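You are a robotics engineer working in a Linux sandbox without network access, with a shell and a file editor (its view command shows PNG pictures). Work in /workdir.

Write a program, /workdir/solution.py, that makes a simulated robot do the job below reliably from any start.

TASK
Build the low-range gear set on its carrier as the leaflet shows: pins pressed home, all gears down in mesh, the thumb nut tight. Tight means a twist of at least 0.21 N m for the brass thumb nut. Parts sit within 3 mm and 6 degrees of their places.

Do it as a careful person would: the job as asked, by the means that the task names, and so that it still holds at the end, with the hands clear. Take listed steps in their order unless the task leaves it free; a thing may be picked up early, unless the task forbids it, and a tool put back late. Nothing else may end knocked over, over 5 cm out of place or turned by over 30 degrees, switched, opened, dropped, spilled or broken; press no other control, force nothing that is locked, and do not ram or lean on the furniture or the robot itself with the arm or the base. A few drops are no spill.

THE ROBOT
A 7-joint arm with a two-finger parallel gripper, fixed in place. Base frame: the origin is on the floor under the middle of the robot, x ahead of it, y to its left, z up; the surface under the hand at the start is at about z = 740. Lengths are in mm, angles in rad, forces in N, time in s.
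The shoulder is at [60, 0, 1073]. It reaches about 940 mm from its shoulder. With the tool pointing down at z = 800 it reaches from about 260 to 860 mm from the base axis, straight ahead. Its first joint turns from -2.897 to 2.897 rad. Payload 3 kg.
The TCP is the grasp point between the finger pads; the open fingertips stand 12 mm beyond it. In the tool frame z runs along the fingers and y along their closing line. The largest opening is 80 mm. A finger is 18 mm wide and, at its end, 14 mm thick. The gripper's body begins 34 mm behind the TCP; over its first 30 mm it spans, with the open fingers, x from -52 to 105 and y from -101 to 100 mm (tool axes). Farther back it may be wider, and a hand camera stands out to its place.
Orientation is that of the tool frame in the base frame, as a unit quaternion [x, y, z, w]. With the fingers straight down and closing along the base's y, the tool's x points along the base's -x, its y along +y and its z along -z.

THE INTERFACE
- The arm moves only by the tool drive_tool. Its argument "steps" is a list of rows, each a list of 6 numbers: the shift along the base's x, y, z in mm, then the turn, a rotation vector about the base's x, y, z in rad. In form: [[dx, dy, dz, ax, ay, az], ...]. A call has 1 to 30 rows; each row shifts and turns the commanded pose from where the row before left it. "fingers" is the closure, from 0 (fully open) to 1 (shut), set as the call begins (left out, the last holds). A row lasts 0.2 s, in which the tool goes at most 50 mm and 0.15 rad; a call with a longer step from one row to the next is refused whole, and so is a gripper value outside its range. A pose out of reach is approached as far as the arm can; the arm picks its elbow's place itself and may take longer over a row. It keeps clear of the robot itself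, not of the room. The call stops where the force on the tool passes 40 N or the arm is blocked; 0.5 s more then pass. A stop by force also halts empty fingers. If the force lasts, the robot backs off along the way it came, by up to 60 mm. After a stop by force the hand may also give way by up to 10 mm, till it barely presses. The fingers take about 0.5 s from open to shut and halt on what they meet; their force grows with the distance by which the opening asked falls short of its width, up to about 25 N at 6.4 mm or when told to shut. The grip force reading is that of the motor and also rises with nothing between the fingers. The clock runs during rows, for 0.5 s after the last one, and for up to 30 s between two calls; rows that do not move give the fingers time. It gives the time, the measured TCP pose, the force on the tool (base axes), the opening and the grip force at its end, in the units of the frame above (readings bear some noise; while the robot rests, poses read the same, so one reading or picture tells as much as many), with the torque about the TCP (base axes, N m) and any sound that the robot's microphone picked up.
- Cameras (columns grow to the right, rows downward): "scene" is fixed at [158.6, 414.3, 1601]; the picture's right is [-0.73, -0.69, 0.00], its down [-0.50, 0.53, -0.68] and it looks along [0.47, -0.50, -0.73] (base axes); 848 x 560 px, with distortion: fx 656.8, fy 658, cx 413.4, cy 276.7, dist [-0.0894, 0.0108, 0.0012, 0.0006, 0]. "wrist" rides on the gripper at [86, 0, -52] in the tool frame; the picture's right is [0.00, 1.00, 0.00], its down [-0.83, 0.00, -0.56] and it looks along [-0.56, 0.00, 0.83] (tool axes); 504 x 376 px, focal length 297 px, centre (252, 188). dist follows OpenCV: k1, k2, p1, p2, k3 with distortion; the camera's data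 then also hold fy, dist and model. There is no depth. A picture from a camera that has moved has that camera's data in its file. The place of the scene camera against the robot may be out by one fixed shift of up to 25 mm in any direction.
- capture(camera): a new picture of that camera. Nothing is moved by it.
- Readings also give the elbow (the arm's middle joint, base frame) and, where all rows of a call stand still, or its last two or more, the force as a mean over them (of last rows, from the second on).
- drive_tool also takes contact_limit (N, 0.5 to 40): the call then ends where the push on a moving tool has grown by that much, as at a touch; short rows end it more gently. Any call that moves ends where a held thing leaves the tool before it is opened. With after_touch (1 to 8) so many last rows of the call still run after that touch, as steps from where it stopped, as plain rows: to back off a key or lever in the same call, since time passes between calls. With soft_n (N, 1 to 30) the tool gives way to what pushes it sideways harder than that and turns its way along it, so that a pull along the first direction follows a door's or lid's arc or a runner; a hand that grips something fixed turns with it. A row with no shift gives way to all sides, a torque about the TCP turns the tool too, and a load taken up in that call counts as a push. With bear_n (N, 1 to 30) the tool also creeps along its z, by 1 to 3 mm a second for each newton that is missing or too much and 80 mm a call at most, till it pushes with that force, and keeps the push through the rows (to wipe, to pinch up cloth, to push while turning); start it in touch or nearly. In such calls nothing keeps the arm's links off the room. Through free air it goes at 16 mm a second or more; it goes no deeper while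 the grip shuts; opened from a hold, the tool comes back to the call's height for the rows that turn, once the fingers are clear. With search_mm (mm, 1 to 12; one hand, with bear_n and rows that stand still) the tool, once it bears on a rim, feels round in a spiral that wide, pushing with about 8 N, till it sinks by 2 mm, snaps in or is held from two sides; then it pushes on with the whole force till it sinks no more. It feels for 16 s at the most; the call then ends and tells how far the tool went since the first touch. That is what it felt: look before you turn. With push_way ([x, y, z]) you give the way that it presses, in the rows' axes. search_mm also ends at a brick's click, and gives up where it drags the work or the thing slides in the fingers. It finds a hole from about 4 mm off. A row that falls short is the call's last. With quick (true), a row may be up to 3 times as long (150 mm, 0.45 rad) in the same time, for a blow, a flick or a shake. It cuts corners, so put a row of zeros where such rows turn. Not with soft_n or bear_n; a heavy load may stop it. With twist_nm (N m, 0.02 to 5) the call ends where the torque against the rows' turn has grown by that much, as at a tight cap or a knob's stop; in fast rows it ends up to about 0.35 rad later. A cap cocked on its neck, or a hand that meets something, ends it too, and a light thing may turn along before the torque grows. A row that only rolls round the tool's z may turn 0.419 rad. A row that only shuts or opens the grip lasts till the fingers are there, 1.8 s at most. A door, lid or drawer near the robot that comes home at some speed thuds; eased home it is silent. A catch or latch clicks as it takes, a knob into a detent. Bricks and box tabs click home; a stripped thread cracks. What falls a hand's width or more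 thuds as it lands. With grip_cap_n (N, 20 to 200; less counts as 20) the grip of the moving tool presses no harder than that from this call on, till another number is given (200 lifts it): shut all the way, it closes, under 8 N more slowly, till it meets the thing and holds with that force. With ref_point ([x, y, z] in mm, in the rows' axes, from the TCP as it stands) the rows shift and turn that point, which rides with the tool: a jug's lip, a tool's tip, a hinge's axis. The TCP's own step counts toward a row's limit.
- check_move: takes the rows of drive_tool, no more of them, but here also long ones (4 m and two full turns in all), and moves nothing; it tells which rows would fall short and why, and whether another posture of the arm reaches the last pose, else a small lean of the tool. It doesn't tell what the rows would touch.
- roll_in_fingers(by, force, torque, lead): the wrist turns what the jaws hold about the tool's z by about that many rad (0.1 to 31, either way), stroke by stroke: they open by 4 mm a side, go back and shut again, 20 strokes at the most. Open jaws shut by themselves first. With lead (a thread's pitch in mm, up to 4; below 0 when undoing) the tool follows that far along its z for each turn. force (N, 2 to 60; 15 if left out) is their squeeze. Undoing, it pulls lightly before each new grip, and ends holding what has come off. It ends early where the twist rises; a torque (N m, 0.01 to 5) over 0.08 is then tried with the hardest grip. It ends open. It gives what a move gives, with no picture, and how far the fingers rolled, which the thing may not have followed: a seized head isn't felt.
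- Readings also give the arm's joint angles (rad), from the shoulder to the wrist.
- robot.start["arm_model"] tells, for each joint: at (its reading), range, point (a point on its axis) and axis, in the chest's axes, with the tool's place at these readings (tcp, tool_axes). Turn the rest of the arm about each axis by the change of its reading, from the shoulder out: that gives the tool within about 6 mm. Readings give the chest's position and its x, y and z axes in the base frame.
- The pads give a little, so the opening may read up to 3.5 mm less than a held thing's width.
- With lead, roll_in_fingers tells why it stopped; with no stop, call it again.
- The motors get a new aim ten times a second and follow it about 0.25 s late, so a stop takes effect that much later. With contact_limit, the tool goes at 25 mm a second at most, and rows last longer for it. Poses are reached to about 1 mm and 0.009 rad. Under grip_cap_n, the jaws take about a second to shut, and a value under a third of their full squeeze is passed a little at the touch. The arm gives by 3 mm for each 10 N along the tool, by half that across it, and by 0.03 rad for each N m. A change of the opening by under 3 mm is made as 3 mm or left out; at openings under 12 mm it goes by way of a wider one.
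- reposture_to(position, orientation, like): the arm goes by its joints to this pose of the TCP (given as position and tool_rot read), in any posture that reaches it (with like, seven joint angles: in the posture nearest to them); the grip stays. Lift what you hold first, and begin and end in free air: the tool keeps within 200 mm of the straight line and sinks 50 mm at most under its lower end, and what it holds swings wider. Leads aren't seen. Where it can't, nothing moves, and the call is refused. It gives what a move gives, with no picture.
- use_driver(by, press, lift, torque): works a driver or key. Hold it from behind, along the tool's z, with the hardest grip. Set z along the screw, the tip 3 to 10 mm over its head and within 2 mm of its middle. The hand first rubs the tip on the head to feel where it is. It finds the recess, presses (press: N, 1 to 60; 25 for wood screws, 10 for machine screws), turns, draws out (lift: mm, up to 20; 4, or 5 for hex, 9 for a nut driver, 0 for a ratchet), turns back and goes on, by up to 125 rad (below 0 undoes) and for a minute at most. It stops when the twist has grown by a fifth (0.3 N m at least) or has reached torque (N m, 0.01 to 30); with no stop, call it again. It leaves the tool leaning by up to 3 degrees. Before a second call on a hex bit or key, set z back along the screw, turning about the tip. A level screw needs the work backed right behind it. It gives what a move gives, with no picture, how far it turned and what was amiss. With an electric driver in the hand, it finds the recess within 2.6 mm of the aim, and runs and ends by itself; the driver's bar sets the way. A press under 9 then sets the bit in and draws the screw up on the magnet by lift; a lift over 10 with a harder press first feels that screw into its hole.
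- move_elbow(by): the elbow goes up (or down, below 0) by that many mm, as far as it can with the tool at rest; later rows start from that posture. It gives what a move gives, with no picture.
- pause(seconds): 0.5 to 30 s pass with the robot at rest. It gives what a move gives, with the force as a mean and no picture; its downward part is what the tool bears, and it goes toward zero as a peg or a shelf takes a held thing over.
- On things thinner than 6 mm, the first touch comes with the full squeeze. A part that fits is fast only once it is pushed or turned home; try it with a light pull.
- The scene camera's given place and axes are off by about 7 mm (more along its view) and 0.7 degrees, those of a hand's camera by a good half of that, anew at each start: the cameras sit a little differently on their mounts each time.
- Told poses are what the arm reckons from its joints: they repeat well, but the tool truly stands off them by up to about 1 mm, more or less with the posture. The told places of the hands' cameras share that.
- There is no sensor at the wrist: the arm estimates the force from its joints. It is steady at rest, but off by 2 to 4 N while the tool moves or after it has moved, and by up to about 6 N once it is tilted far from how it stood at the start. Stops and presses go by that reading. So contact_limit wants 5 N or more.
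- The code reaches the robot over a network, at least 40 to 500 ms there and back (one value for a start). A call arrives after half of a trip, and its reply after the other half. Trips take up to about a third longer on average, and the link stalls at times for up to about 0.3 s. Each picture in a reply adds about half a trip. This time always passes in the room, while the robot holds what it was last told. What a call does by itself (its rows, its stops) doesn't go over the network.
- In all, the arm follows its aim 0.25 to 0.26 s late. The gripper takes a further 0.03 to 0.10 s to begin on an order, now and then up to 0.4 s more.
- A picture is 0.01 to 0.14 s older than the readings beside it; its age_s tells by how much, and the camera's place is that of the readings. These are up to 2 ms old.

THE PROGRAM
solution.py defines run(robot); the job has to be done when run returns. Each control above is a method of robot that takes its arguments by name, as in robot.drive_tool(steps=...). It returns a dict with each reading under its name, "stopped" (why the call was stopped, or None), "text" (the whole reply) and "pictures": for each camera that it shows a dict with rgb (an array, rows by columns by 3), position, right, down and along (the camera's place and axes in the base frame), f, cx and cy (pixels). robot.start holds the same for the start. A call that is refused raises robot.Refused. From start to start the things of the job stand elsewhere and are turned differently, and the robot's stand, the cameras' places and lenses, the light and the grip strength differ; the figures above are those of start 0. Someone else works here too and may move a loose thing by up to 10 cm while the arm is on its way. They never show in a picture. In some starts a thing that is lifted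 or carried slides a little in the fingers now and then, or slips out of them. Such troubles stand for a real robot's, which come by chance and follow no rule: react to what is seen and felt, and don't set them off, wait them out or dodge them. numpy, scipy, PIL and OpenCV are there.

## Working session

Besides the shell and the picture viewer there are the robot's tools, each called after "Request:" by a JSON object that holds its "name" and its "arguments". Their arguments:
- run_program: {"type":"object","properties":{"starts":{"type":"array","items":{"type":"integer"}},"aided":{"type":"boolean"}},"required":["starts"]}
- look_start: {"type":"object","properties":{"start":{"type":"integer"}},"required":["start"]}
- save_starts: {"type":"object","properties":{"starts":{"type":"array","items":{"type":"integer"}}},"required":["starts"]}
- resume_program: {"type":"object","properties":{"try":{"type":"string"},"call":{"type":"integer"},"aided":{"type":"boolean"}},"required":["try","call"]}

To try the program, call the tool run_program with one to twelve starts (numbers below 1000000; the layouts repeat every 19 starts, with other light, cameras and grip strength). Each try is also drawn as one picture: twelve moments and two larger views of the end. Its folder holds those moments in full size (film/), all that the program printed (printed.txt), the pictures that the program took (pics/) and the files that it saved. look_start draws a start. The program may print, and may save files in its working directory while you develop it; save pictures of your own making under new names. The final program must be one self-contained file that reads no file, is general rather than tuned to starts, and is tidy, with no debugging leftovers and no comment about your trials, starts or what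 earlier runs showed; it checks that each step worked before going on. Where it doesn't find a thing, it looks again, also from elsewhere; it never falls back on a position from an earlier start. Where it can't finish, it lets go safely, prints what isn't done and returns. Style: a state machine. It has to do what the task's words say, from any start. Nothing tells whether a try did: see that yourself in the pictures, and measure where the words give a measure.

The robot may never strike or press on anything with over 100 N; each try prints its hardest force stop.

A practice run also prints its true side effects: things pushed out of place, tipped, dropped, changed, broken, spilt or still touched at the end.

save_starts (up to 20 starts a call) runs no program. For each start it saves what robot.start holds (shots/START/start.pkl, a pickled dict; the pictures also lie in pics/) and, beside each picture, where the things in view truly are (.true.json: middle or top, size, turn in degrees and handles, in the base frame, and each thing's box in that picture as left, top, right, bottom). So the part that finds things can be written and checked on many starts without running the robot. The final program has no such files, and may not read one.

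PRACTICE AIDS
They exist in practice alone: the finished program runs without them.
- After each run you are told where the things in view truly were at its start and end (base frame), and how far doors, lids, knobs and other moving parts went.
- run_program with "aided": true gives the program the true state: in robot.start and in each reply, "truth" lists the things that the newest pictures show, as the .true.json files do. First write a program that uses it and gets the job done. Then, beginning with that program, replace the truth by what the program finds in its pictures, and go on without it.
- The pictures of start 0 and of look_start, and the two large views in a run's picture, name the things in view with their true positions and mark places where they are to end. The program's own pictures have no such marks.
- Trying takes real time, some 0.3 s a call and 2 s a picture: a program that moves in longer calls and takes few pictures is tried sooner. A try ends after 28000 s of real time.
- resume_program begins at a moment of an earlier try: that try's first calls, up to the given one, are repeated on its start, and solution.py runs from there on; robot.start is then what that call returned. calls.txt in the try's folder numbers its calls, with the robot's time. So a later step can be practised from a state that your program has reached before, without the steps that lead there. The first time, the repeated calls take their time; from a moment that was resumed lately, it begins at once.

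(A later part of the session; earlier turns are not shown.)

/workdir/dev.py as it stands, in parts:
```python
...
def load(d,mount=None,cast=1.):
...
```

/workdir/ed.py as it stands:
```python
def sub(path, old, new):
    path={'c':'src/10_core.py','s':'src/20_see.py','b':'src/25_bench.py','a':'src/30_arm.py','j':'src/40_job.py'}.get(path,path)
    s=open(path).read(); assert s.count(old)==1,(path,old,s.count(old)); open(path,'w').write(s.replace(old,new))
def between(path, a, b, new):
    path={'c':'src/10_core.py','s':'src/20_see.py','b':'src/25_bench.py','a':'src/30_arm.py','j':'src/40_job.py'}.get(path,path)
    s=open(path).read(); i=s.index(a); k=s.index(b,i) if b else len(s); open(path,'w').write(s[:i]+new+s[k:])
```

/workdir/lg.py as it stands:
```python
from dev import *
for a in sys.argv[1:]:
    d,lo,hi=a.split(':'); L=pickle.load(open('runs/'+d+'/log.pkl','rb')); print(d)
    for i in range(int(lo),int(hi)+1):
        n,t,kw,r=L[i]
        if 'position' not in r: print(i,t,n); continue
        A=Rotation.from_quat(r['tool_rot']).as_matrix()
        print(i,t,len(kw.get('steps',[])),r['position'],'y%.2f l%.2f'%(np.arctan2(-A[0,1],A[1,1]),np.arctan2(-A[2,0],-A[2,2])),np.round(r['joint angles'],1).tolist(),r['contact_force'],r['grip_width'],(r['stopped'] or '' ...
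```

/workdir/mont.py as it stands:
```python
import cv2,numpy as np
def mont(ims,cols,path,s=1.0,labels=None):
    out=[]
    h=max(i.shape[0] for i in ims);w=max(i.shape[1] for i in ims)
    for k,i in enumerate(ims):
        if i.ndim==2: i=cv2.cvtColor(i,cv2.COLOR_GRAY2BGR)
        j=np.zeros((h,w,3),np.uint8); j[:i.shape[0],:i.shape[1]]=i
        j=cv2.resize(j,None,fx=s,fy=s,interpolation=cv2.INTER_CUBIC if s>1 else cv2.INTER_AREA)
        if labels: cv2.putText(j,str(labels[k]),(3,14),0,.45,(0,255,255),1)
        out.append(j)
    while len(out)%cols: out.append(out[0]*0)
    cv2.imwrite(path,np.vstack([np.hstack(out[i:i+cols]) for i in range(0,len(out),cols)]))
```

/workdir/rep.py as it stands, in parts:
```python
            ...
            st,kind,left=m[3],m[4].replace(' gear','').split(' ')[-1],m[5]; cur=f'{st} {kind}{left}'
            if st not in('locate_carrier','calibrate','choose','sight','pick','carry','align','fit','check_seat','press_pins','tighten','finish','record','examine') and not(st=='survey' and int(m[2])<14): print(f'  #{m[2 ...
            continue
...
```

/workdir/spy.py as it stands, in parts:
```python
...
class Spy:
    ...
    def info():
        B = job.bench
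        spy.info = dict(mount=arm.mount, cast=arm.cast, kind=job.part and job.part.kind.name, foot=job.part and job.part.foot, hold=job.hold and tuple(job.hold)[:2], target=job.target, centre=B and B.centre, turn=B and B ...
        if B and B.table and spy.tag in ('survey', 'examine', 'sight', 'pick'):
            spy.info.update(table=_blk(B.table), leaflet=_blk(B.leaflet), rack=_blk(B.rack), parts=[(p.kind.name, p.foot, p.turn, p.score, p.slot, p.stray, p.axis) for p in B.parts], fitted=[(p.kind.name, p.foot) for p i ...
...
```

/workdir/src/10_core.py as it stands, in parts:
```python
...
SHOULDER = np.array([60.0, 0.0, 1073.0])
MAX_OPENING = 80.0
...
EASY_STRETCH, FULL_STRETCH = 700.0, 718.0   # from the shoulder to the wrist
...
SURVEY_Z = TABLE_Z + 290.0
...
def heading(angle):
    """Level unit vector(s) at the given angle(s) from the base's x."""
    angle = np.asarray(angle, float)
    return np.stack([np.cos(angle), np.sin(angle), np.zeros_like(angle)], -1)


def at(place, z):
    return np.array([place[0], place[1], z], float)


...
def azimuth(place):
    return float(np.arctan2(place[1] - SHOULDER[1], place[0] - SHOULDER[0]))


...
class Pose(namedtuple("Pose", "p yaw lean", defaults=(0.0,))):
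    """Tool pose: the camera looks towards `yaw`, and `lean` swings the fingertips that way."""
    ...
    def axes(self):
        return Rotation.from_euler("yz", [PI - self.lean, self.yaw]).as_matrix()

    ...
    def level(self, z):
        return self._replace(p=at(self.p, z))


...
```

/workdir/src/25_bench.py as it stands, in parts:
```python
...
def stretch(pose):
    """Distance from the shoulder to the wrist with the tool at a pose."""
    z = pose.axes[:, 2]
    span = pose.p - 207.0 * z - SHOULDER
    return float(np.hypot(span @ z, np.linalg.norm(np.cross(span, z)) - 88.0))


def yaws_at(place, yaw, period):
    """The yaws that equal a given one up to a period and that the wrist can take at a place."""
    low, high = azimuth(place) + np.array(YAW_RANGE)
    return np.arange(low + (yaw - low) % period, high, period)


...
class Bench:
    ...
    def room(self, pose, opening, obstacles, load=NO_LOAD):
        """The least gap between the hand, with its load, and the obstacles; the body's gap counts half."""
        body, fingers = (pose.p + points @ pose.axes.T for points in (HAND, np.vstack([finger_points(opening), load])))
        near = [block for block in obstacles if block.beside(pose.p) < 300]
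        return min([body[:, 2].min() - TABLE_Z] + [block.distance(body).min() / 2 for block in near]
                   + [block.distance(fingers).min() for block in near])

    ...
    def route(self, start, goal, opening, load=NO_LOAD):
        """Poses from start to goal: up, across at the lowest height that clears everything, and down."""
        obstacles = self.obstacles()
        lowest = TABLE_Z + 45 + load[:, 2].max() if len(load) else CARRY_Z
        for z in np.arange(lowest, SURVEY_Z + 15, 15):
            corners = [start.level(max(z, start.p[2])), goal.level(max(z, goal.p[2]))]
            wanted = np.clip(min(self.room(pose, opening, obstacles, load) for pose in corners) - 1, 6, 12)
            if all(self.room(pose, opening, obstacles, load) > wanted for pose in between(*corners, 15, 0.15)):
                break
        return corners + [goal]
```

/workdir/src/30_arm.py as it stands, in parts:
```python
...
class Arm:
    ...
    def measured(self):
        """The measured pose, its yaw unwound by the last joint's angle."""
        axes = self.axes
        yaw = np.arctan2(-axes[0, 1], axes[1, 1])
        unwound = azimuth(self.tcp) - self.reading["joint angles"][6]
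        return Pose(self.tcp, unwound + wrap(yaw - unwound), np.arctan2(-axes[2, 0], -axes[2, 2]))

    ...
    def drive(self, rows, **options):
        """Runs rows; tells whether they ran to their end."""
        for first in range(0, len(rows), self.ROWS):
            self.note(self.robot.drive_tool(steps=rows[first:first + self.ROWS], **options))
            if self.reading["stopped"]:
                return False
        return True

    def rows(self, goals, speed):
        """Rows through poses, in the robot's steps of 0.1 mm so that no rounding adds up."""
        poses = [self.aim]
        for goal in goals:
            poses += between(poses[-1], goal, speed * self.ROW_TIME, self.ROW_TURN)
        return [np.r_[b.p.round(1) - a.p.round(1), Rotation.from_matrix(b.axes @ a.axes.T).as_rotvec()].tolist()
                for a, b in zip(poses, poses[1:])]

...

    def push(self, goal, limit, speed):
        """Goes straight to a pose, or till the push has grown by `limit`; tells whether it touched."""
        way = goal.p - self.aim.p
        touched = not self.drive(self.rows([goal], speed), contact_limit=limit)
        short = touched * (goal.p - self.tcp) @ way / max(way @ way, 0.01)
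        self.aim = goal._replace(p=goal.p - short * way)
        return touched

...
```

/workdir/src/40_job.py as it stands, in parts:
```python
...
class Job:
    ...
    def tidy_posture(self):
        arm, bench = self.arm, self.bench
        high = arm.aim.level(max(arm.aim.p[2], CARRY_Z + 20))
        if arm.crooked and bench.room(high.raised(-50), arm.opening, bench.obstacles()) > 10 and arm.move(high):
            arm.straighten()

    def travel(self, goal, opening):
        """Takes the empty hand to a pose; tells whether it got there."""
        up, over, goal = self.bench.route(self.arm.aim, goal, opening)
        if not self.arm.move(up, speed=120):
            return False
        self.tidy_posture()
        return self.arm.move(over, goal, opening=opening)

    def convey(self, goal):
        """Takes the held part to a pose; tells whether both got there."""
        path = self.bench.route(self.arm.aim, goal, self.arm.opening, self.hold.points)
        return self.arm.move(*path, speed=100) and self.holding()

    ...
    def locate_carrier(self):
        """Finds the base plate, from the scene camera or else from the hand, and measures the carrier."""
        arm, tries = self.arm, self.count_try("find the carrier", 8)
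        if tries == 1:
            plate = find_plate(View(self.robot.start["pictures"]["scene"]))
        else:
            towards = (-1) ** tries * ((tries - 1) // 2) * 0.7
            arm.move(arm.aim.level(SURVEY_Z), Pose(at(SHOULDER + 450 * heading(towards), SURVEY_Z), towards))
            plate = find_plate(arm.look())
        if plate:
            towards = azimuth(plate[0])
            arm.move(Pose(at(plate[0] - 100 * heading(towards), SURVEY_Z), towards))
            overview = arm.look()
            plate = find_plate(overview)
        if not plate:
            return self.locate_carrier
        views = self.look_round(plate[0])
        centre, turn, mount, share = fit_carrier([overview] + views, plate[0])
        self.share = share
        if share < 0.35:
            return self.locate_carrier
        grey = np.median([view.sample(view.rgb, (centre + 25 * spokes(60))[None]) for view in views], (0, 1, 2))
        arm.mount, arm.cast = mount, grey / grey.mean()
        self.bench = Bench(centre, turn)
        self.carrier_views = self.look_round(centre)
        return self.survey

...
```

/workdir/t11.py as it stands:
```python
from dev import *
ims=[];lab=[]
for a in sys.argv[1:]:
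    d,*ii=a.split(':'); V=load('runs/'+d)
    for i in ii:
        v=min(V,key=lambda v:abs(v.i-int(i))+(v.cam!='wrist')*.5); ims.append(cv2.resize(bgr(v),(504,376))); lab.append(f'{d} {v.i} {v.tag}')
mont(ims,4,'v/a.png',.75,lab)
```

```bash
cd /workdir && python3 rep.py 029; tail -n 25 runs/029_start17/printed.txt | cut -c1-200 | grep -v '^ *$'
```

```text
== 029_start12
  #18 survey pin17
   fit pin17 #47 bear_n: 10 search_mm: 4 [638.8 149.2 813.7] [-2.3 0.8 3.0] 9.3 it sank and bears again or is
   fit pin16 #75 bear_n: 10 search_mm: 4 [640.6 91.3 812.8] [-1.5 -1.1 2.4] 9.3 it sank and bears again or is
   fit pin15 #104 bear_n: 10 search_mm: 4 [581.2 91.3 814.1] [-1.9 -0.9 -0.3] 9.3 it sank and bears again or is
   press_pins pin14 #109 contact_limit: 36 [583.4 91.0 835.4] [-2.5 0.1 1.7] 0.0 passed its limit at 40 N (the  snap
   fit pin14 #131 bear_n: 10 search_mm: 4 [581.1 148.7 813.5] [-0.7 -0.2 2.8] 9.3 it sank and bears again or is
   fit bush13 #158 bear_n: 10 search_mm: 4 [638.6 148.4 807.2] [-2.4 1.7 1.1] 15.2 it sank and bears again or is
   pick bush12 #177  [665.9 -70.3 791.3] [-1.3 -0.3 0.4] 0.0 the held thing left the tool;
   pick bush12 FELL [([663.0, -115.0, 750.0], 98)] from [666.2 -70.6 740. ] centre [610.8 119.4 780. ]
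  #178 recover bush12
  #179 survey bush12
   examine bush12 seen bush [ 664.  -115.3  751.2] tilt 103 score 0.77 true ([663.0, -115.0, 750.0], 98)
  #213 park bush12
   fit bush12 #232 bear_n: 10 search_mm: 4 [637.6 90.7 806.2] [0.0 2.0 2.2] 14.9 it sank and bears again or is pop
   fit bush11 #262 bear_n: 10 search_mm: 4 [581.9 92.3 833.0] [-1.0 1.3 0.5] 14.9 it sank and bears again or is
   fit bush10 #291 bear_n: 10 search_mm: 4 [581.9 148.1 806.6] [-1.8 -0.4 1.1] 14.9 it sank and bears again or is pop
   carry sun8 #335  [763.1 172.9 804.6] [-1.3 0.5 0.9] 5.6 the held thing left the tool;
  #335 recover sun8
  #336 survey sun8
   fit sun8 #366 bear_n: 10 search_mm: 4 [609.7 121.1 818.8] [-1.4 -0.4 -1.2] 51.8 it sank and bears again or is
   fit planet5 #444 bear_n: 10 search_mm: 4 [581.9 90.3 807.2] [-1.3 -0.6 1.1] 35.3 it sank and bears again or is pop
  #481 park planet4
   fit planet4 #497 bear_n: 10 search_mm: 4 [580.5 149.5 807.2] [-4.0 -0.9 2.3] 35.3 it sank and bears again or is pop
   fit cross2 #568 bear_n: 10 search_mm: 4 [609.6 119.8 835.1] [-2.1 0.9 1.7] 31.3 it sank and bears again or is pop pop pop pop
   fit nut1 #611 bear_n: 10 search_mm: 4 [610.7 121.7 859.1] [-2.2 0.6 2.3] 31.0 it sank and bears again or is
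   tighten nut1 #621 twist_nm: 0.45 [609.7 120.0 850.7] [-3.5 2.2 0.6] 31.0 the torque grew by the amount
   tighten nut1 #625 twist_nm: 0.45 [609.8 120.1 850.7] [-2.6 -0.6 2.4] 31.0 the torque grew by the amount
   tighten nut1 #629 twist_nm: 0.25 [610.0 120.4 850.6] [-0.5 2.1 1.3] 31.0 the torque grew by the amount
   tighten nut1 #633 twist_nm: 0.25 [609.6 119.9 850.7] [-1.9 1.6 1.4] 31.0 the torque grew by the amount
   finish 0 The gear set is built.
   pops: {'fit bush': '#232 #263 #291', 'fit planet': '#444 #497', 'fit cross': '#568'}
== 029_start17
  #18 survey pin17
   fit pin15 #101 bear_n: 10 search_mm: 4 [579.6 46.9 812.8] [3.1 0.5 -2.4] 9.6 it sank and bears again or is
   fit pin14 #128 bear_n: 10 search_mm: 4 [636.8 47.6 813.0] [1.2 1.4 2.0] 9.6 it sank and bears again or is
   carry sun8 #277  [714.2 171.9 808.6] [0.0 0.4 -1.7] 0.0 the held thing left the tool;
   carry sun8 FELL [([717.0, 188.0, 750.0], 0)] from [719.3 179.9 740. ] centre [608.6  20.2 780. ]
  #278 recover sun8
  #279 survey sun8
   fit sun8 #307 bear_n: 10 search_mm: 4 [608.8 18.4 818.3] [1.5 -0.6 -3.0] 51.7 it sank and bears again or is
   fit planet7 #333 bear_n: 10 search_mm: 4 [637.2 -8.2 806.2] [0.7 0.6 -1.8] 35.1 it sank and bears again or is pop
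   fit planet6 #376 bear_n: 10 search_mm: 4 [580.2 -8.9 806.7] [-0.1 -0.9 0.8] 35.1 it sank and bears again or is
   align ring3 inhand [ 0.9 -0.1  4. ] tilt 3
  #538 park cross2
   tighten nut1 #592 twist_nm: 0.45 [609.8 19.4 850.7] [0.4 -0.6 -0.7] 31.2 the torque grew by the amount
   tighten nut1 #596 twist_nm: 0.25 [609.6 19.6 850.7] [0.5 1.0 0.2] 31.2 the torque grew by the amount
   tighten nut1 #600 twist_nm: 0.25 [609.8 19.7 851.0] [0.6 -2.4 0.8] 31.2 the torque grew by the amount
   finish 0 The gear set is built.
   pops: {'fit bush': '#179 #205 #231', 'fit planet': '#333 #375 #421', 'fit ring': '#488', 'press_pins cross': '#509 #517'}
== 029_start3
  #18 survey pin17
   fit pin17 #47 bear_n: 10 search_mm: 4 [638.5 -7.4 812.9] [0.3 1.5 1.3] 9.3 it sank and bears again or is
   fit bush11 #209 bear_n: 10 search_mm: 4 [580.9 47.4 805.4] [2.7 2.0 0.8] 15.7 it sank and bears again or is
   sight bearing9 #252 fingers: 0.3087500000000001 [785.3 193.7 818.9] [1.6 1.3 0.8] 55.0 passed its limit at 40 N (the
  #252 survey bearing9
  #274 park bearing9
   fit sun8 #313 bear_n: 10 search_mm: 4 [609.7 19.9 819.1] [2.2 1.6 -2.2] 51.5 it sank and bears again or is
   tighten nut1 #507 twist_nm: 0.45 [610.3 20.7 850.9] [0.8 0.9 0.6] 31.4 the torque grew by the amount
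   tighten nut1 #511 twist_nm: 0.45 [610.4 20.5 850.9] [1.4 0.6 1.6] 31.0 the torque grew by the amount
   tighten nut1 #515 twist_nm: 0.25 [610.9 21.3 850.9] [1.4 0.2 1.5] 31.0 the torque grew by the amount
   tighten nut1 #519 twist_nm: 0.25 [610.5 20.7 850.9] [1.4 0.2 -1.2] 31.0 the torque grew by the amount
   finish 0 The gear set is built.
   pops: {'press_pins pin': '#82', 'fit bush': '#182 #208 #235'}
== 029_start5
  #18 survey pin17
   fit pin16 #77 bear_n: 10 search_mm: 4 [452.8 440.5 812.5] [-1.4 -0.2 1.3] 9.3 it sank and bears again or is
  #318 park planet6
  #357 park planet5
  #393 park planet4
   check_seat ring3 HIGH [ 2.5 15. ]
   check_seat ring3 HIGH [ 2.5 16.4]
   carry cross2 #510  [165.0 747.7 806.3] [-0.2 -0.8 0.0] 0.0 the held thing left the tool;
   carry cross2 FELL [([140.0, 773.0, 752.0], 0)] from [119.  790.2 740. ] centre [452.6 480.1 780. ]
  #511 recover cross2
  #512 survey cross2
   pick nut1 #559  [269.7 794.0 780.3] [-0.4 0.1 0.0] 0.0 the held thing left the tool;
   pick nut1 FELL [([269.0, 793.0, 748.0], 0)] from [269.6 794.3 740. ] centre [452.6 480.1 780. ]
  #560 recover nut1
  #561 survey nut1
  #583 park nut1
   tighten nut1 #608 twist_nm: 0.45 [452.3 480.5 850.4] [-0.8 -0.5 -0.1] 31.2 the torque grew by the amount
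   tighten nut1 #612 twist_nm: 0.45 [452.5 479.6 850.7] [-0.6 -0.7 -2.0] 31.2 the torque grew by the amount
   tighten nut1 #616 twist_nm: 0.25 [452.5 480.3 850.8] [-1.2 -0.3 0.1] 31.2 the torque grew by the amount
   tighten nut1 #620 twist_nm: 0.25 [452.5 480.2 850.8] [-1.5 -2.6 1.0] 31.2 the torque grew by the amount
   finish 0 The gear set is built.
   pops: {'press_pins bush': '#135', 'check_seat ring': '#444 #457'}
1244 #573 carry thumb nut 1 [ 0.5  0.  13.8] 31.5
1251 #575 align thumb nut 1
      truth inhand [0. 0. 0.] tilt -1
1252 #577 fit thumb nut 1 [ 0.5  0.  13.8] 31.5
      #578 {'contact_limit': 10} [609.3, 19.6, 859.1] [-1.3, 0.4, 1.4] 31.5 changed by as much as was aske 
1258 #579 tighten thumb nut 1
1320 #581 tighten thumb nut 1
1385 #583 tighten thumb nut 1
      #585 {'by': 20, 'lead': 1.5, 'torque': 0.3} [608.1, 18.0, 858.8] [1.3, 0.5, -0.3] 48.1 the twist at the wrist rose to 
      #592 {'twist_nm': 0.45} [609.8, 19.4, 850.7] [0.4, -0.6, -0.7] 31.2 the torque grew by the amount  
      #596 {'twist_nm': 0.25} [609.6, 19.6, 850.7] [0.5, 1.0, 0.2] 31.2 the torque grew by the amount  
      #600 {'twist_nm': 0.25} [609.8, 19.7, 851.0] [0.6, -2.4, 0.8] 31.2 the torque grew by the amount  
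1498 #601 check_seat thumb nut 1
      ok highs [-0.2]
1504 #605 press_pins  0
1513 #609 press_pins  0
1527 #614 press_pins  0
      #617 {'contact_limit': 36} [580.5, 49.0, 834.5] [-5.4, 0.6, 15.9] 0.0 None snap
1536 #618 press_pins  0
1545 #622 press_pins  0
1545 #622 record  0
1545 #622 choose  0
1545 #622 finish  0
The gear set is built.
```

View /workdir/runs/029_start3/film.png

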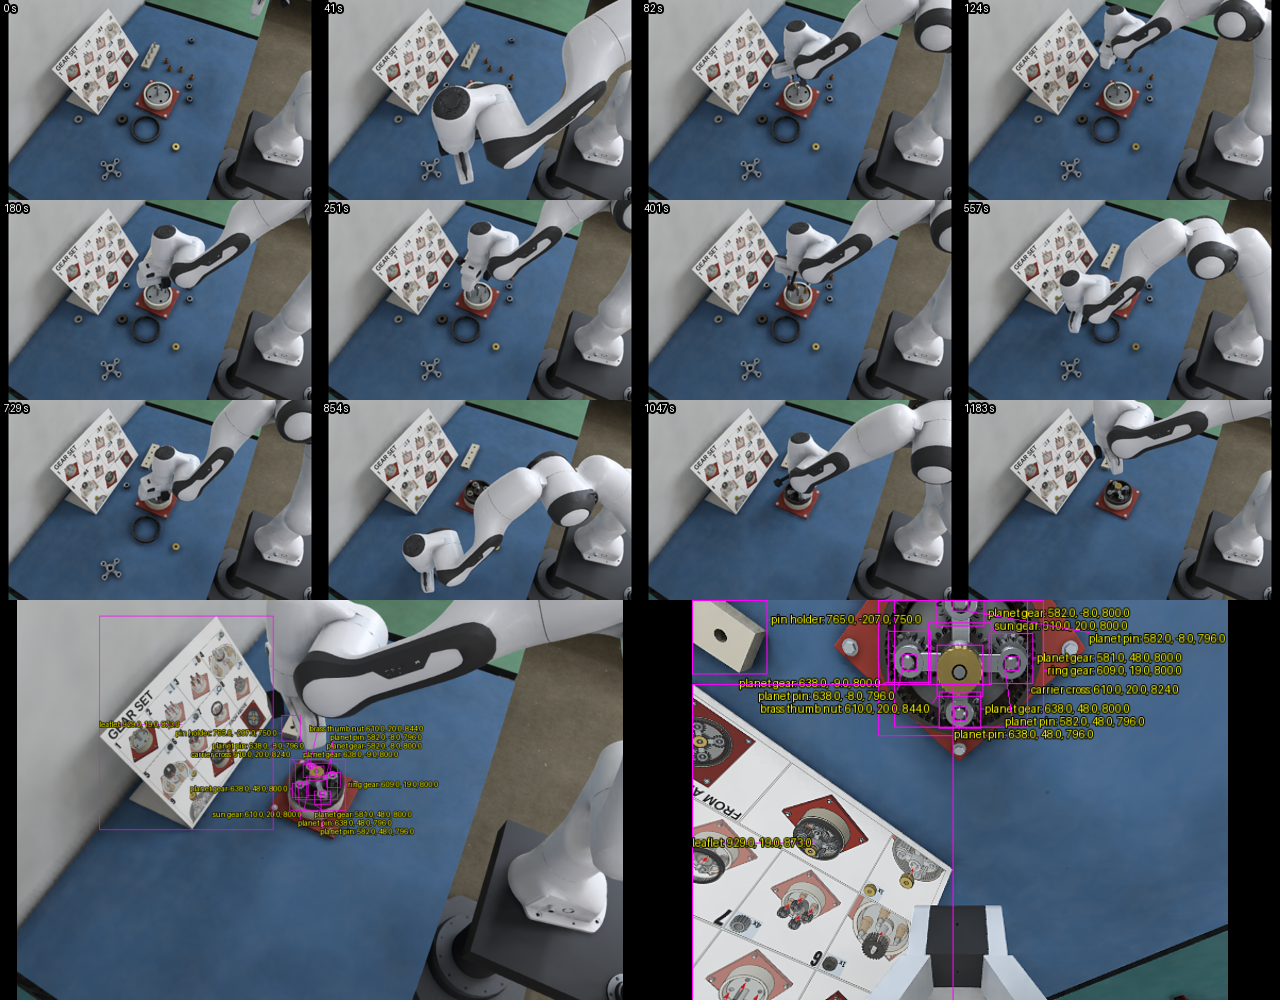

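```bash
cd /workdir && sed -i 's/int(m\[2\])<14/int(m[2])<20/; s/or .twist at the wrist. in s: continue/or "twist at the wrist" in s or "it sank and" in s or "torque grew" in s: continue/' rep.py && python3 lg.py 029_start3:244:285 | cut -c1-190; python3 - <<'E'
from dev import *
V=load('runs/029_start3')
for v in V:
    t=[t for t in (v.truth or []) if 'leaflet' in t['name']]
    if t and v.tag=='survey': print(v.i,t[0]['centre'],t[0]['yaw'],t[0].get('size'), v.info.get('leaflet'))
L=pickle.load(open('runs/029_start3/log.pkl','rb'))
print(np.array(L[252][2]['steps'])); print(L[252][3]['text'])
E
```

```text
029_start3
244 record 12 [609.7, 21.2, 897.0] y1.54 l-0.00 [-0.6, 0.3, 0.6, 2.2, -0.3, 0.7, -1.3] [1.0, 0.8, 0.4] 80.0   
245 record capture
246 record 12 [609.4, 21.3, 897.1] y0.04 l0.00 [-0.3, 0.3, 0.3, 2.2, -0.2, 0.7, 0.1] [1.0, 0.7, 0.3] 80.0   
247 record capture
248 record 12 [610.3, 21.4, 897.3] y-1.46 l0.00 [-0.1, 0.3, 0.2, 2.2, -0.1, 0.7, 1.6] [1.8, 0.4, 1.0] 80.0   
249 record capture
250 sight 2 [609.8, 21.2, 917.0] y-1.46 l0.00 [-0.1, 0.2, 0.2, 2.2, -0.1, 0.7, 1.5] [0.1, 0.6, -0.2] 80.0   
251 sight 30 [768.1, 176.7, 916.9] y1.04 l-0.49 [0.3, 1.3, 0.3, 0.4, -0.6, 1.8, -0.7] [1.3, 2.4, -0.1] 55.0   ['out of reach, approached as far as the arm canrow 19 (row 19: the arm is stret
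252 sight 6 [785.3, 193.7, 818.9] y1.30 l-0.50 [0.3, 1.2, 0.2, 0.8, -0.6, 1.5, -0.7] [1.6, 1.3, 0.8] 55.0 the force on the tool passed its  
253 survey 7 [782.5, 192.8, 1006.1] y1.30 l-0.50 [0.3, 1.1, 0.2, 0.4, -0.6, 1.8, -0.9] [1.6, 1.5, 0.7] 55.0   ['out of reach, approached as far as the arm canrow 6 (row 6: the arm is stretch
254 survey 17 [309.3, -216.0, 1030.1] y-0.75 l0.00 [-0.5, -0.7, -0.2, 2.8, -0.2, 1.0, 0.2] [0.9, 2.3, 0.1] 80.0   
255 survey capture
256 survey 8 [390.4, 12.8, 1030.1] y0.04 l-0.00 [-0.0, -0.6, 0.1, 2.8, -0.0, 1.0, 0.0] [2.1, 0.0, 0.1] 80.0   
257 survey capture
258 survey 8 [292.0, 234.0, 1029.4] y0.79 l-0.00 [0.5, -0.7, 0.3, 2.8, 0.2, 1.0, -0.1] [1.4, 1.5, -0.4] 80.0   
259 survey capture
260 survey 8 [504.9, 372.5, 1030.1] y0.70 l0.00 [0.3, 0.1, 0.4, 2.0, -0.1, 1.0, 0.1] [2.5, 0.2, 0.1] 80.0   
261 survey capture
262 survey 8 [621.1, 147.9, 1030.2] y0.25 l0.00 [0.1, 0.1, 0.2, 2.0, -0.1, 1.0, 0.1] [1.4, 1.7, -0.1] 80.0   
263 survey capture
264 survey 8 [630.2, -104.5, 1029.8] y-0.18 l-0.01 [-0.1, 0.1, -0.1, 2.0, -0.1, 1.0, 0.0] [0.8, 1.0, 0.3] 80.0   
265 survey capture
266 survey 8 [531.3, -337.9, 1030.4] y-0.62 l0.01 [-0.3, 0.1, -0.3, 2.0, -0.0, 1.0, 0.0] [1.0, 2.1, 0.0] 80.0   
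267 survey capture
268 sight 2 [531.5, -337.5, 1030.4] y-0.62 l0.01 [-0.3, 0.1, -0.3, 2.0, -0.0, 1.0, 0.0] [1.0, 2.0, 0.0] 80.0   
269 sight 30 [885.9, 290.9, 806.3] y2.89 l-0.85 [0.3, 1.3, 0.1, 0.9, -1.2, 0.5, -1.6] [2.4, 0.9, 0.2] 55.0   
270 sight capture
271 pick 2 [886.9, 289.0, 786.3] y2.84 l-0.85 [0.3, 1.4, 0.1, 0.8, -1.2, 0.5, -1.6] [4.0, 0.5, 1.1] 55.0   
272 pick 8 [887.2, 289.7, 756.5] y2.84 l-0.85 [0.3, 1.5, 0.1, 0.6, -1.1, 0.6, -1.6] [3.3, 0.2, 1.3] 55.0   
273 pick 2 [887.1, 289.5, 756.3] y2.84 l-0.85 [0.3, 1.5, 0.1, 0.6, -1.1, 0.6, -1.6] [3.6, 0.4, 0.6] 37.1   
274 pick 4 [887.5, 291.3, 781.1] y2.85 l-0.85 [0.3, 1.4, 0.1, 0.7, -1.2, 0.5, -1.6] [3.2, 1.1, -1.3] 37.1   
275 park 22 [540.5, 358.4, 852.2] y2.17 l0.00 [0.1, 0.5, 0.6, 2.0, -0.5, 0.7, -1.2] [1.4, 2.1, -1.5] 37.1   
276 park 10 [540.6, 358.6, 779.8] y2.22 l-0.77 [0.6, 0.7, 0.2, 1.8, -1.1, 1.1, -0.6] [4.2, -0.5, 1.0] 37.1   
277 park 12 [540.8, 358.0, 758.3] y2.22 l-0.77 [0.6, 0.8, 0.2, 1.8, -1.1, 1.1, -0.6] [3.2, 0.9, 2.0] 37.1   
278 park 2 [540.7, 358.0, 757.0] y2.22 l-0.77 [0.6, 0.8, 0.2, 1.8, -1.1, 1.1, -0.6] [2.9, 0.8, 1.5] 55.0   
279 sight 8 [540.9, 358.4, 916.9] y2.22 l-0.77 [0.6, 0.5, 0.3, 1.9, -1.0, 1.2, -0.8] [3.1, 0.3, 0.6] 55.0   
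280 sight 17 [543.6, 355.6, 804.2] y0.57 l0.00 [0.4, 0.6, 0.2, 2.0, -0.2, 0.6, 0.2] [1.4, 0.3, 0.9] 55.0   
281 sight capture
282 pick 2 [541.1, 355.6, 783.0] y0.59 l0.00 [0.4, 0.6, 0.2, 2.0, -0.3, 0.5, 0.2] [2.2, 1.6, 0.6] 55.0   
283 pick 8 [542.0, 356.0, 753.3] y0.59 l0.00 [0.4, 0.7, 0.2, 2.0, -0.3, 0.5, 0.2] [2.3, 1.2, 0.2] 55.0   
284 pick 2 [541.8, 355.9, 753.0] y0.59 l0.00 [0.4, 0.7, 0.2, 2.0, -0.3, 0.5, 0.2] [2.2, 1.1, 0.2] 37.4   
285 pick 4 [541.7, 355.4, 777.9] y0.59 l0.00 [0.4, 0.6, 0.2, 2.0, -0.3, 0.5, 0.2] [2.0, 1.0, -0.4] 37.4   
[[  8.6    8.4    0.    -0.01  -0.02   0.13]
 [  8.7    8.4    0.    -0.01  -0.02   0.13]
 [  0.     0.   -36.9    0.     0.     0.  ]
 [  0.     0.   -37.     0.     0.     0.  ]
 [  0.     0.   -36.9    0.     0.     0.  ]
 [  0.     0.     0.     0.     0.     0.  ]]
time_s: 455.9
position: [785.3, 193.7, 818.9]
tool_rot: [-0.581, 0.775, -0.177, -0.174]
contact_force: [1.6, 1.3, 0.8]
ft_torque: [-0.01, 0.44, 0.02]
grip_width: 55.0
grasp_force: 0.0
joint angles: [0.284, 1.234, 0.202, 0.75, -0.627, 1.468, -0.747]
elbow: [367.0, 107.0, 1100.9]
joints allow a turn about the tool's z of: [2.967, -2.967]
chest position: [0.0, 0.0, 1072.9]
chest axes: [[1.0, 0.0, 0.0], [0.0, 1.0, 0.0], [0.0, 0.0, 1.0]]
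stops so far: 1, the hardest at 40 N
stopped in row 6: the force on the tool passed its limit at 40 N (the readings are from after the stop); the commanded pose is now the measured one
```

```bash
cd /workdir && python3 lg.py 029_start5:432:482 | cut -c1-170; grep -n "ring gear" -A1 runs/029_start5/printed.txt | cut -c1-150 | grep truth;  python3 lg.py 029_start17:484:497 | cut -c1-170; python3 t11.py 029_start5:438:440; grep -h share runs/029*/printed.txt
```

```text
029_start5
432 pick 4 [187.0, 564.3, 781.2] y1.27 l-0.01 [1.4, 0.6, -0.0, 2.1, 0.1, 0.5, 0.0] [1.2, -0.7, -5.2] 11.1   
433 carry 12 [219.7, 499.1, 802.7] y2.35 l-0.00 [1.1, 0.4, 0.1, 2.3, -0.1, 0.4, -1.0] [-0.4, -0.8, -6.2] 11.1   
434 carry 16 [410.7, 436.9, 907.9] y2.35 l-0.01 [0.8, 0.3, 0.1, 2.2, -0.1, 0.7, -1.4] [-1.5, -1.4, -5.4] 11.1   
435 align capture
436 align 4 [410.8, 437.6, 859.1] y2.35 l-0.01 [0.8, 0.4, 0.1, 2.2, -0.1, 0.6, -1.4] [-0.3, -1.1, -5.4] 11.1   
437 fit 17 [411.1, 438.1, 821.7] y2.35 l-0.00 [0.8, 0.4, 0.1, 2.2, -0.1, 0.5, -1.4] [-1.9, 0.9, -1.3] 11.1   
438 fit 3 [410.8, 436.7, 833.4] y2.35 l-0.01 [0.8, 0.4, 0.1, 2.2, -0.1, 0.5, -1.4] [0.5, -0.3, -5.6] 11.1   
439 fit 2 [412.5, 435.7, 833.6] y2.38 l-0.00 [0.8, 0.4, 0.1, 2.2, -0.1, 0.5, -1.4] [-0.4, -0.4, -6.0] 11.1   
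440 fit 6 [412.1, 435.3, 820.4] y2.38 l0.00 [0.8, 0.5, 0.1, 2.2, -0.1, 0.5, -1.4] [-1.1, -2.4, -1.2] 11.1   
441 fit 2 [412.3, 436.4, 819.9] y2.38 l-0.00 [0.8, 0.5, 0.1, 2.2, -0.1, 0.5, -1.4] [-0.6, -0.8, -0.7] 20.1   
442 check_seat 4 [413.0, 436.0, 877.1] y2.38 l-0.00 [0.8, 0.3, 0.1, 2.2, -0.1, 0.6, -1.4] [-0.6, -1.2, -0.5] 20.1   
443 check_seat 4 [493.0, 523.0, 877.3] y2.38 l-0.00 [0.8, 0.6, 0.1, 1.7, -0.1, 0.8, -1.5] [-0.4, -1.7, 0.9] 0.0   
444 check_seat 24 [492.8, 524.6, 824.5] y2.38 l-0.01 [0.8, 0.7, 0.1, 1.7, -0.1, 0.7, -1.5] [0.0, -1.3, 0.8] 0.0  the force on the tool changed b pop 
445 check_seat 4 [493.7, 523.0, 876.3] y2.38 l-0.01 [0.8, 0.6, 0.1, 1.7, -0.1, 0.8, -1.5] [-1.0, -1.3, -1.5] 0.0   
446 check_seat 4 [412.1, 436.0, 876.7] y2.38 l-0.00 [0.8, 0.3, 0.1, 2.2, -0.1, 0.6, -1.4] [-1.0, -1.0, -0.5] 0.0   
447 check_seat 24 [411.9, 435.6, 837.0] y2.38 l-0.01 [0.8, 0.4, 0.1, 2.2, -0.1, 0.5, -1.4] [0.1, -3.0, 1.8] 0.0  the force on the tool changed b  
448 check_seat 3 [412.3, 435.8, 876.3] y2.38 l-0.00 [0.8, 0.3, 0.1, 2.2, -0.1, 0.6, -1.4] [-0.8, -0.9, -1.5] 0.0   
449 check_seat 2 [412.2, 435.9, 876.3] y2.38 l-0.00 [0.8, 0.3, 0.1, 2.2, -0.1, 0.6, -1.4] [-0.7, -1.0, -1.5] 20.1   
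450 check_seat 14 [412.6, 435.9, 820.6] y2.38 l-0.00 [0.8, 0.5, 0.1, 2.2, -0.1, 0.5, -1.4] [0.0, 0.3, -0.2] 20.1   
451 check_seat 2 [412.5, 435.4, 819.2] y2.38 l-0.00 [0.8, 0.5, 0.1, 2.2, -0.1, 0.5, -1.4] [0.9, -2.1, 0.4] 11.4   
452 check_seat 3 [412.8, 435.8, 830.8] y2.38 l-0.01 [0.8, 0.4, 0.1, 2.2, -0.1, 0.5, -1.4] [0.7, -1.9, -5.4] 11.4   
453 fit 5 [412.7, 436.1, 819.8] y2.38 l-0.01 [0.8, 0.5, 0.1, 2.2, -0.1, 0.5, -1.4] [0.0, -1.9, -3.2] 11.1   
454 fit 2 [412.8, 436.1, 819.5] y2.38 l-0.01 [0.8, 0.5, 0.1, 2.2, -0.1, 0.5, -1.4] [-0.4, -1.2, 0.8] 20.1   
455 check_seat 4 [412.6, 435.5, 878.4] y2.38 l-0.00 [0.7, 0.3, 0.1, 2.2, -0.1, 0.6, -1.4] [-1.0, -1.0, -0.1] 20.1   
456 check_seat 4 [492.3, 524.9, 876.7] y2.39 l-0.00 [0.8, 0.6, 0.1, 1.7, -0.1, 0.8, -1.4] [-3.7, -0.8, -1.1] 0.0   
457 check_seat 24 [492.6, 525.4, 824.5] y2.39 l0.00 [0.8, 0.7, 0.1, 1.7, -0.1, 0.8, -1.4] [-0.2, -0.8, 2.9] 0.0  the force on the tool changed b pop 
458 check_seat 4 [492.6, 524.5, 876.9] y2.39 l0.00 [0.7, 0.6, 0.2, 1.7, -0.1, 0.8, -1.4] [-0.4, -0.9, -1.1] 0.0   
459 check_seat 4 [412.7, 436.4, 877.4] y2.39 l-0.00 [0.7, 0.3, 0.2, 2.2, -0.1, 0.6, -1.4] [1.1, -0.2, -0.2] 0.0   
460 check_seat 24 [413.3, 436.3, 838.4] y2.39 l-0.00 [0.7, 0.4, 0.2, 2.2, -0.1, 0.6, -1.4] [-0.9, 0.6, 0.1] 0.0  the force on the tool changed b  
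461 check_seat 3 [412.7, 436.0, 877.4] y2.39 l-0.00 [0.7, 0.3, 0.2, 2.2, -0.1, 0.6, -1.4] [-0.2, -0.9, -2.0] 0.0   
462 check_seat 2 [412.7, 436.1, 877.3] y2.39 l-0.00 [0.7, 0.3, 0.2, 2.2, -0.1, 0.6, -1.4] [-0.3, -0.9, -2.0] 20.1   
463 check_seat 14 [412.8, 436.3, 823.4] y2.39 l-0.00 [0.7, 0.5, 0.2, 2.2, -0.2, 0.5, -1.4] [-0.6, -2.0, -0.3] 20.1   
464 check_seat 2 [412.8, 436.0, 822.5] y2.38 l-0.00 [0.7, 0.5, 0.2, 2.2, -0.2, 0.5, -1.4] [0.4, -3.5, -0.3] 11.1   
465 check_seat 3 [413.9, 436.9, 832.6] y2.38 l-0.01 [0.7, 0.4, 0.2, 2.2, -0.2, 0.6, -1.4] [4.4, -1.1, -7.3] 12.3   
466 fit 6 [412.8, 436.4, 823.5] y2.38 l-0.00 [0.7, 0.5, 0.2, 2.2, -0.2, 0.5, -1.4] [-3.0, -3.5, 3.4] 11.1   
467 fit 3 [413.6, 436.6, 832.6] y2.38 l-0.01 [0.7, 0.4, 0.2, 2.2, -0.2, 0.6, -1.4] [2.6, 0.6, -6.1] 12.0   
468 fit 2 [414.8, 435.7, 833.9] y2.41 l-0.01 [0.7, 0.4, 0.2, 2.2, -0.2, 0.6, -1.4] [6.6, 2.8, -7.7] 12.3   
469 fit 6 [412.5, 435.6, 819.7] y2.41 l-0.01 [0.7, 0.5, 0.2, 2.2, -0.2, 0.5, -1.4] [0.4, -1.7, -3.3] 11.1   
470 fit 2 [411.9, 434.4, 819.6] y2.41 l-0.01 [0.7, 0.5, 0.2, 2.2, -0.2, 0.5, -1.4] [-0.2, -1.8, -0.4] 20.1   
471 check_seat 4 [412.1, 434.4, 877.8] y2.41 l-0.01 [0.7, 0.3, 0.2, 2.2, -0.1, 0.6, -1.4] [-0.4, -0.4, -0.4] 20.1   
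472 check_seat 4 [491.0, 524.8, 876.3] y2.41 l0.00 [0.7, 0.6, 0.2, 1.7, -0.1, 0.8, -1.4] [0.0, -1.1, -1.1] 0.0   
473 check_seat 24 [490.9, 524.9, 822.1] y2.41 l0.00 [0.7, 0.7, 0.2, 1.7, -0.2, 0.8, -1.4] [-1.6, -3.8, 3.3] 0.0   
474 check_seat 4 [491.2, 524.2, 876.9] y2.41 l0.00 [0.7, 0.6, 0.2, 1.7, -0.2, 0.8, -1.4] [-1.0, -0.7, -0.8] 0.0   
475 check_seat 4 [415.4, 435.7, 877.1] y2.41 l-0.00 [0.6, 0.3, 0.2, 2.2, -0.1, 0.6, -1.4] [-0.5, 0.7, -0.7] 0.0   
476 check_seat 24 [415.2, 436.0, 822.0] y2.41 l-0.00 [0.7, 0.5, 0.2, 2.2, -0.2, 0.5, -1.4] [-1.5, -2.4, 4.3] 0.0   
477 check_seat 4 [415.1, 435.8, 876.8] y2.41 l0.00 [0.7, 0.3, 0.2, 2.2, -0.1, 0.6, -1.4] [-0.2, -1.7, -1.3] 0.0   
478 press_pins 19 [493.3, 480.0, 877.2] y-0.00 l0.00 [1.0, 0.5, -0.2, 1.8, 0.1, 0.8, 0.7] [-1.1, -1.1, -0.5] 0.0   
479 press_pins 5 [492.8, 480.6, 839.5] y-0.00 l0.00 [1.0, 0.6, -0.2, 1.8, 0.2, 0.7, 0.7] [-0.2, -1.4, -0.1] 0.0   
480 press_pins 8 [493.7, 480.9, 835.0] y0.00 l0.01 [1.0, 0.6, -0.2, 1.8, 0.2, 0.7, 0.7] [-2.4, -4.9, 14.7] 0.0  snap 
481 press_pins 4 [492.7, 480.6, 876.7] y-0.00 l0.01 [1.0, 0.5, -0.2, 1.8, 0.1, 0.8, 0.8] [0.1, 0.1, 0.1] 0.0   
482 press_pins 30 [454.3, 441.4, 876.8] y-2.18 l-0.00 [0.3, 0.5, 0.5, 2.1, -0.3, 0.7, -3.0] [-1.2, -0.4, 0.1] 0.0   
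186-      truth inhand [ 0.2 -0.2  0.4] tilt 1
029_start17
484 carry 13 [497.3, 215.4, 802.8] y1.57 l-0.00 [-0.0, 0.4, 0.4, 2.4, -0.4, 0.4, -0.8] [-0.1, -0.1, -7.0] 11.7   
485 carry 16 [549.2, 20.8, 907.9] y1.57 l-0.00 [-0.4, 0.1, 0.4, 2.4, -0.1, 0.6, -1.5] [0.1, 1.4, -7.3] 11.7   
486 align capture
487 align 4 [549.1, 21.1, 858.9] y1.57 l-0.00 [-0.4, 0.2, 0.4, 2.4, -0.2, 0.5, -1.4] [0.4, -1.0, -5.9] 11.7   
488 fit 17 [549.6, 21.1, 818.2] y1.57 l-0.00 [-0.3, 0.3, 0.3, 2.4, -0.3, 0.4, -1.3] [-0.7, -0.3, -3.9] 11.2  pop 
489 fit 2 [549.1, 20.7, 818.7] y1.57 l-0.00 [-0.3, 0.3, 0.3, 2.4, -0.3, 0.4, -1.3] [-0.7, 0.5, -0.6] 20.3   
490 check_seat 4 [549.1, 21.0, 876.8] y1.57 l0.00 [-0.4, 0.2, 0.4, 2.4, -0.1, 0.5, -1.4] [-0.7, 0.6, -0.1] 20.3   
491 check_seat 4 [667.8, 19.6, 876.3] y1.56 l-0.00 [-0.4, 0.5, 0.4, 2.0, -0.3, 0.7, -1.3] [-1.2, -1.3, -2.3] 0.0   
492 check_seat 24 [668.6, 19.0, 821.8] y1.57 l-0.00 [-0.3, 0.6, 0.3, 2.0, -0.3, 0.6, -1.3] [-2.1, -2.6, 3.6] 0.0   
493 check_seat 4 [668.3, 19.3, 876.0] y1.57 l-0.00 [-0.3, 0.5, 0.4, 2.0, -0.3, 0.7, -1.3] [-1.7, -0.5, -1.1] 0.0   
494 check_seat 4 [548.6, 20.6, 876.0] y1.57 l-0.00 [-0.4, 0.2, 0.5, 2.4, -0.2, 0.5, -1.4] [0.3, 0.1, -1.5] 0.0   
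495 check_seat 24 [549.9, 20.9, 821.9] y1.57 l-0.00 [-0.4, 0.3, 0.4, 2.4, -0.3, 0.4, -1.3] [-0.7, -2.2, 1.5] 0.0   
496 check_seat 4 [548.9, 21.1, 877.6] y1.57 l0.00 [-0.4, 0.2, 0.5, 2.4, -0.2, 0.5, -1.4] [-0.8, -0.8, -1.6] 0.0   
497 press_pins 18 [637.9, -7.9, 877.2] y-0.79 l-0.00 [-0.1, 0.4, 0.1, 2.1, -0.0, 0.7, 0.8] [1.1, 0.6, -3.0] 0.0   
      ok share 0.9032786885245901
      ok share 0.8945355191256831
      ok share 0.8961748633879781
      ok share 0.8939890710382513
```

```bash
cd /workdir && cp -r src src_v3 && python3 - <<'E'
from ed import *
sub('b','''def yaws_at(place, yaw, period):''','''def within_reach(pose):
    """The pose, drawn in towards the shoulder by as much as it is out of reach."""
    return pose._replace(p=pose.p - max(stretch(pose) - FULL_STRETCH, 0) * heading(azimuth(pose.p)))


def yaws_at(place, yaw, period):''')
sub('b','''            corners = [start.level(max(z, start.p[2])), goal.level(max(z, goal.p[2]))]
            wanted = np.clip(min(self.room(pose, opening, obstacles, load) for pose in corners) - 1, 6, 12)
            if all(self.room(pose, opening, obstacles, load) > wanted for pose in between(*corners, 15, 0.15)):
                break
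''','''            corners = [within_reach(pose.level(max(z, pose.p[2]))) for pose in (start, goal)]
            wanted = np.clip(min(self.room(pose, opening, obstacles, load) for pose in corners) - 1, 6, 12)
            if all(self.room(within_reach(pose), opening, obstacles, load) > wanted
                   for pose in between(*corners, 15, 0.15)):
                break
''')
between('a','''    def rows(self, goals, speed):''','''    def push(self''','''    def rows(self, goal, speed):
        """Rows to a pose, in the robot's steps of 0.1 mm so that no rounding adds up."""
        *way, _ = between(self.aim, goal, speed * self.ROW_TIME, self.ROW_TURN)
        poses = [self.aim, *map(within_reach, way), goal]
        return [np.r_[b.p.round(1) - a.p.round(1), Rotation.from_matrix(b.axes @ a.axes.T).as_rotvec()].tolist()
                for a, b in zip(poses, poses[1:])]

    def move(self, goal, speed=180.0, opening=None):
        """Goes to a pose through free air; tells whether it got there."""
        options = {} if opening is None else {"fingers": 1 - opening / MAX_OPENING}
        done = self.drive(self.rows(goal, speed) + [self.STILL], **options)
        miss = np.linalg.norm(self.tcp - goal.p)
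        exact = done and miss < 1.2 and np.abs(self.axes - goal.axes).max() < 0.015
        self.aim = goal if exact else self.measured()
        return done and miss < 8

    def follow(self, path, **options):
        """Goes from pose to pose for as long as it gets to each."""
        return all(self.move(pose, **options) for pose in path
                   if len(between(self.aim, pose, 1, 0.01)) > 1 or pose is path[-1])

''')
sub('a','self.rows([goal], speed), contact_limit','self.rows(goal, speed), contact_limit')
sub('j','''        up, over, goal = self.bench.route(self.arm.aim, goal, opening)
        if not self.arm.move(up, speed=120):
            return False
        self.tidy_posture()
        return self.arm.move(over, goal, opening=opening)
''','''        up, *path = self.bench.route(self.arm.aim, goal, opening)
        if not self.arm.move(up, speed=120):
            return False
        self.tidy_posture()
        return self.arm.follow(path, opening=opening)
''')
sub('j','self.arm.move(*path, speed=100)','self.arm.follow(path, speed=100)')
sub('j','''            arm.move(arm.aim.level(SURVEY_Z), Pose(at(SHOULDER + 450 * heading(towards), SURVEY_Z), towards))''','''            arm.follow([arm.aim.level(SURVEY_Z), Pose(at(SHOULDER + 450 * heading(towards), SURVEY_Z), towards)])''')
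E
grep -n "arm.move(.*, \(Pose\|over\|goal\)" src/40_job.py; grep -n "level(SURVEY_Z)" src/*.py
```

```text
src/40_job.py:107:            arm.follow([arm.aim.level(SURVEY_Z), Pose(at(SHOULDER + 450 * heading(towards), SURVEY_Z), towards)])
src/40_job.py:132:        arm.move(arm.aim.level(SURVEY_Z))
src/40_job.py:378:        self.arm.move(self.arm.aim.level(SURVEY_Z))
src/40_job.py:387:            self.arm.move(self.arm.aim.level(SURVEY_Z))
```

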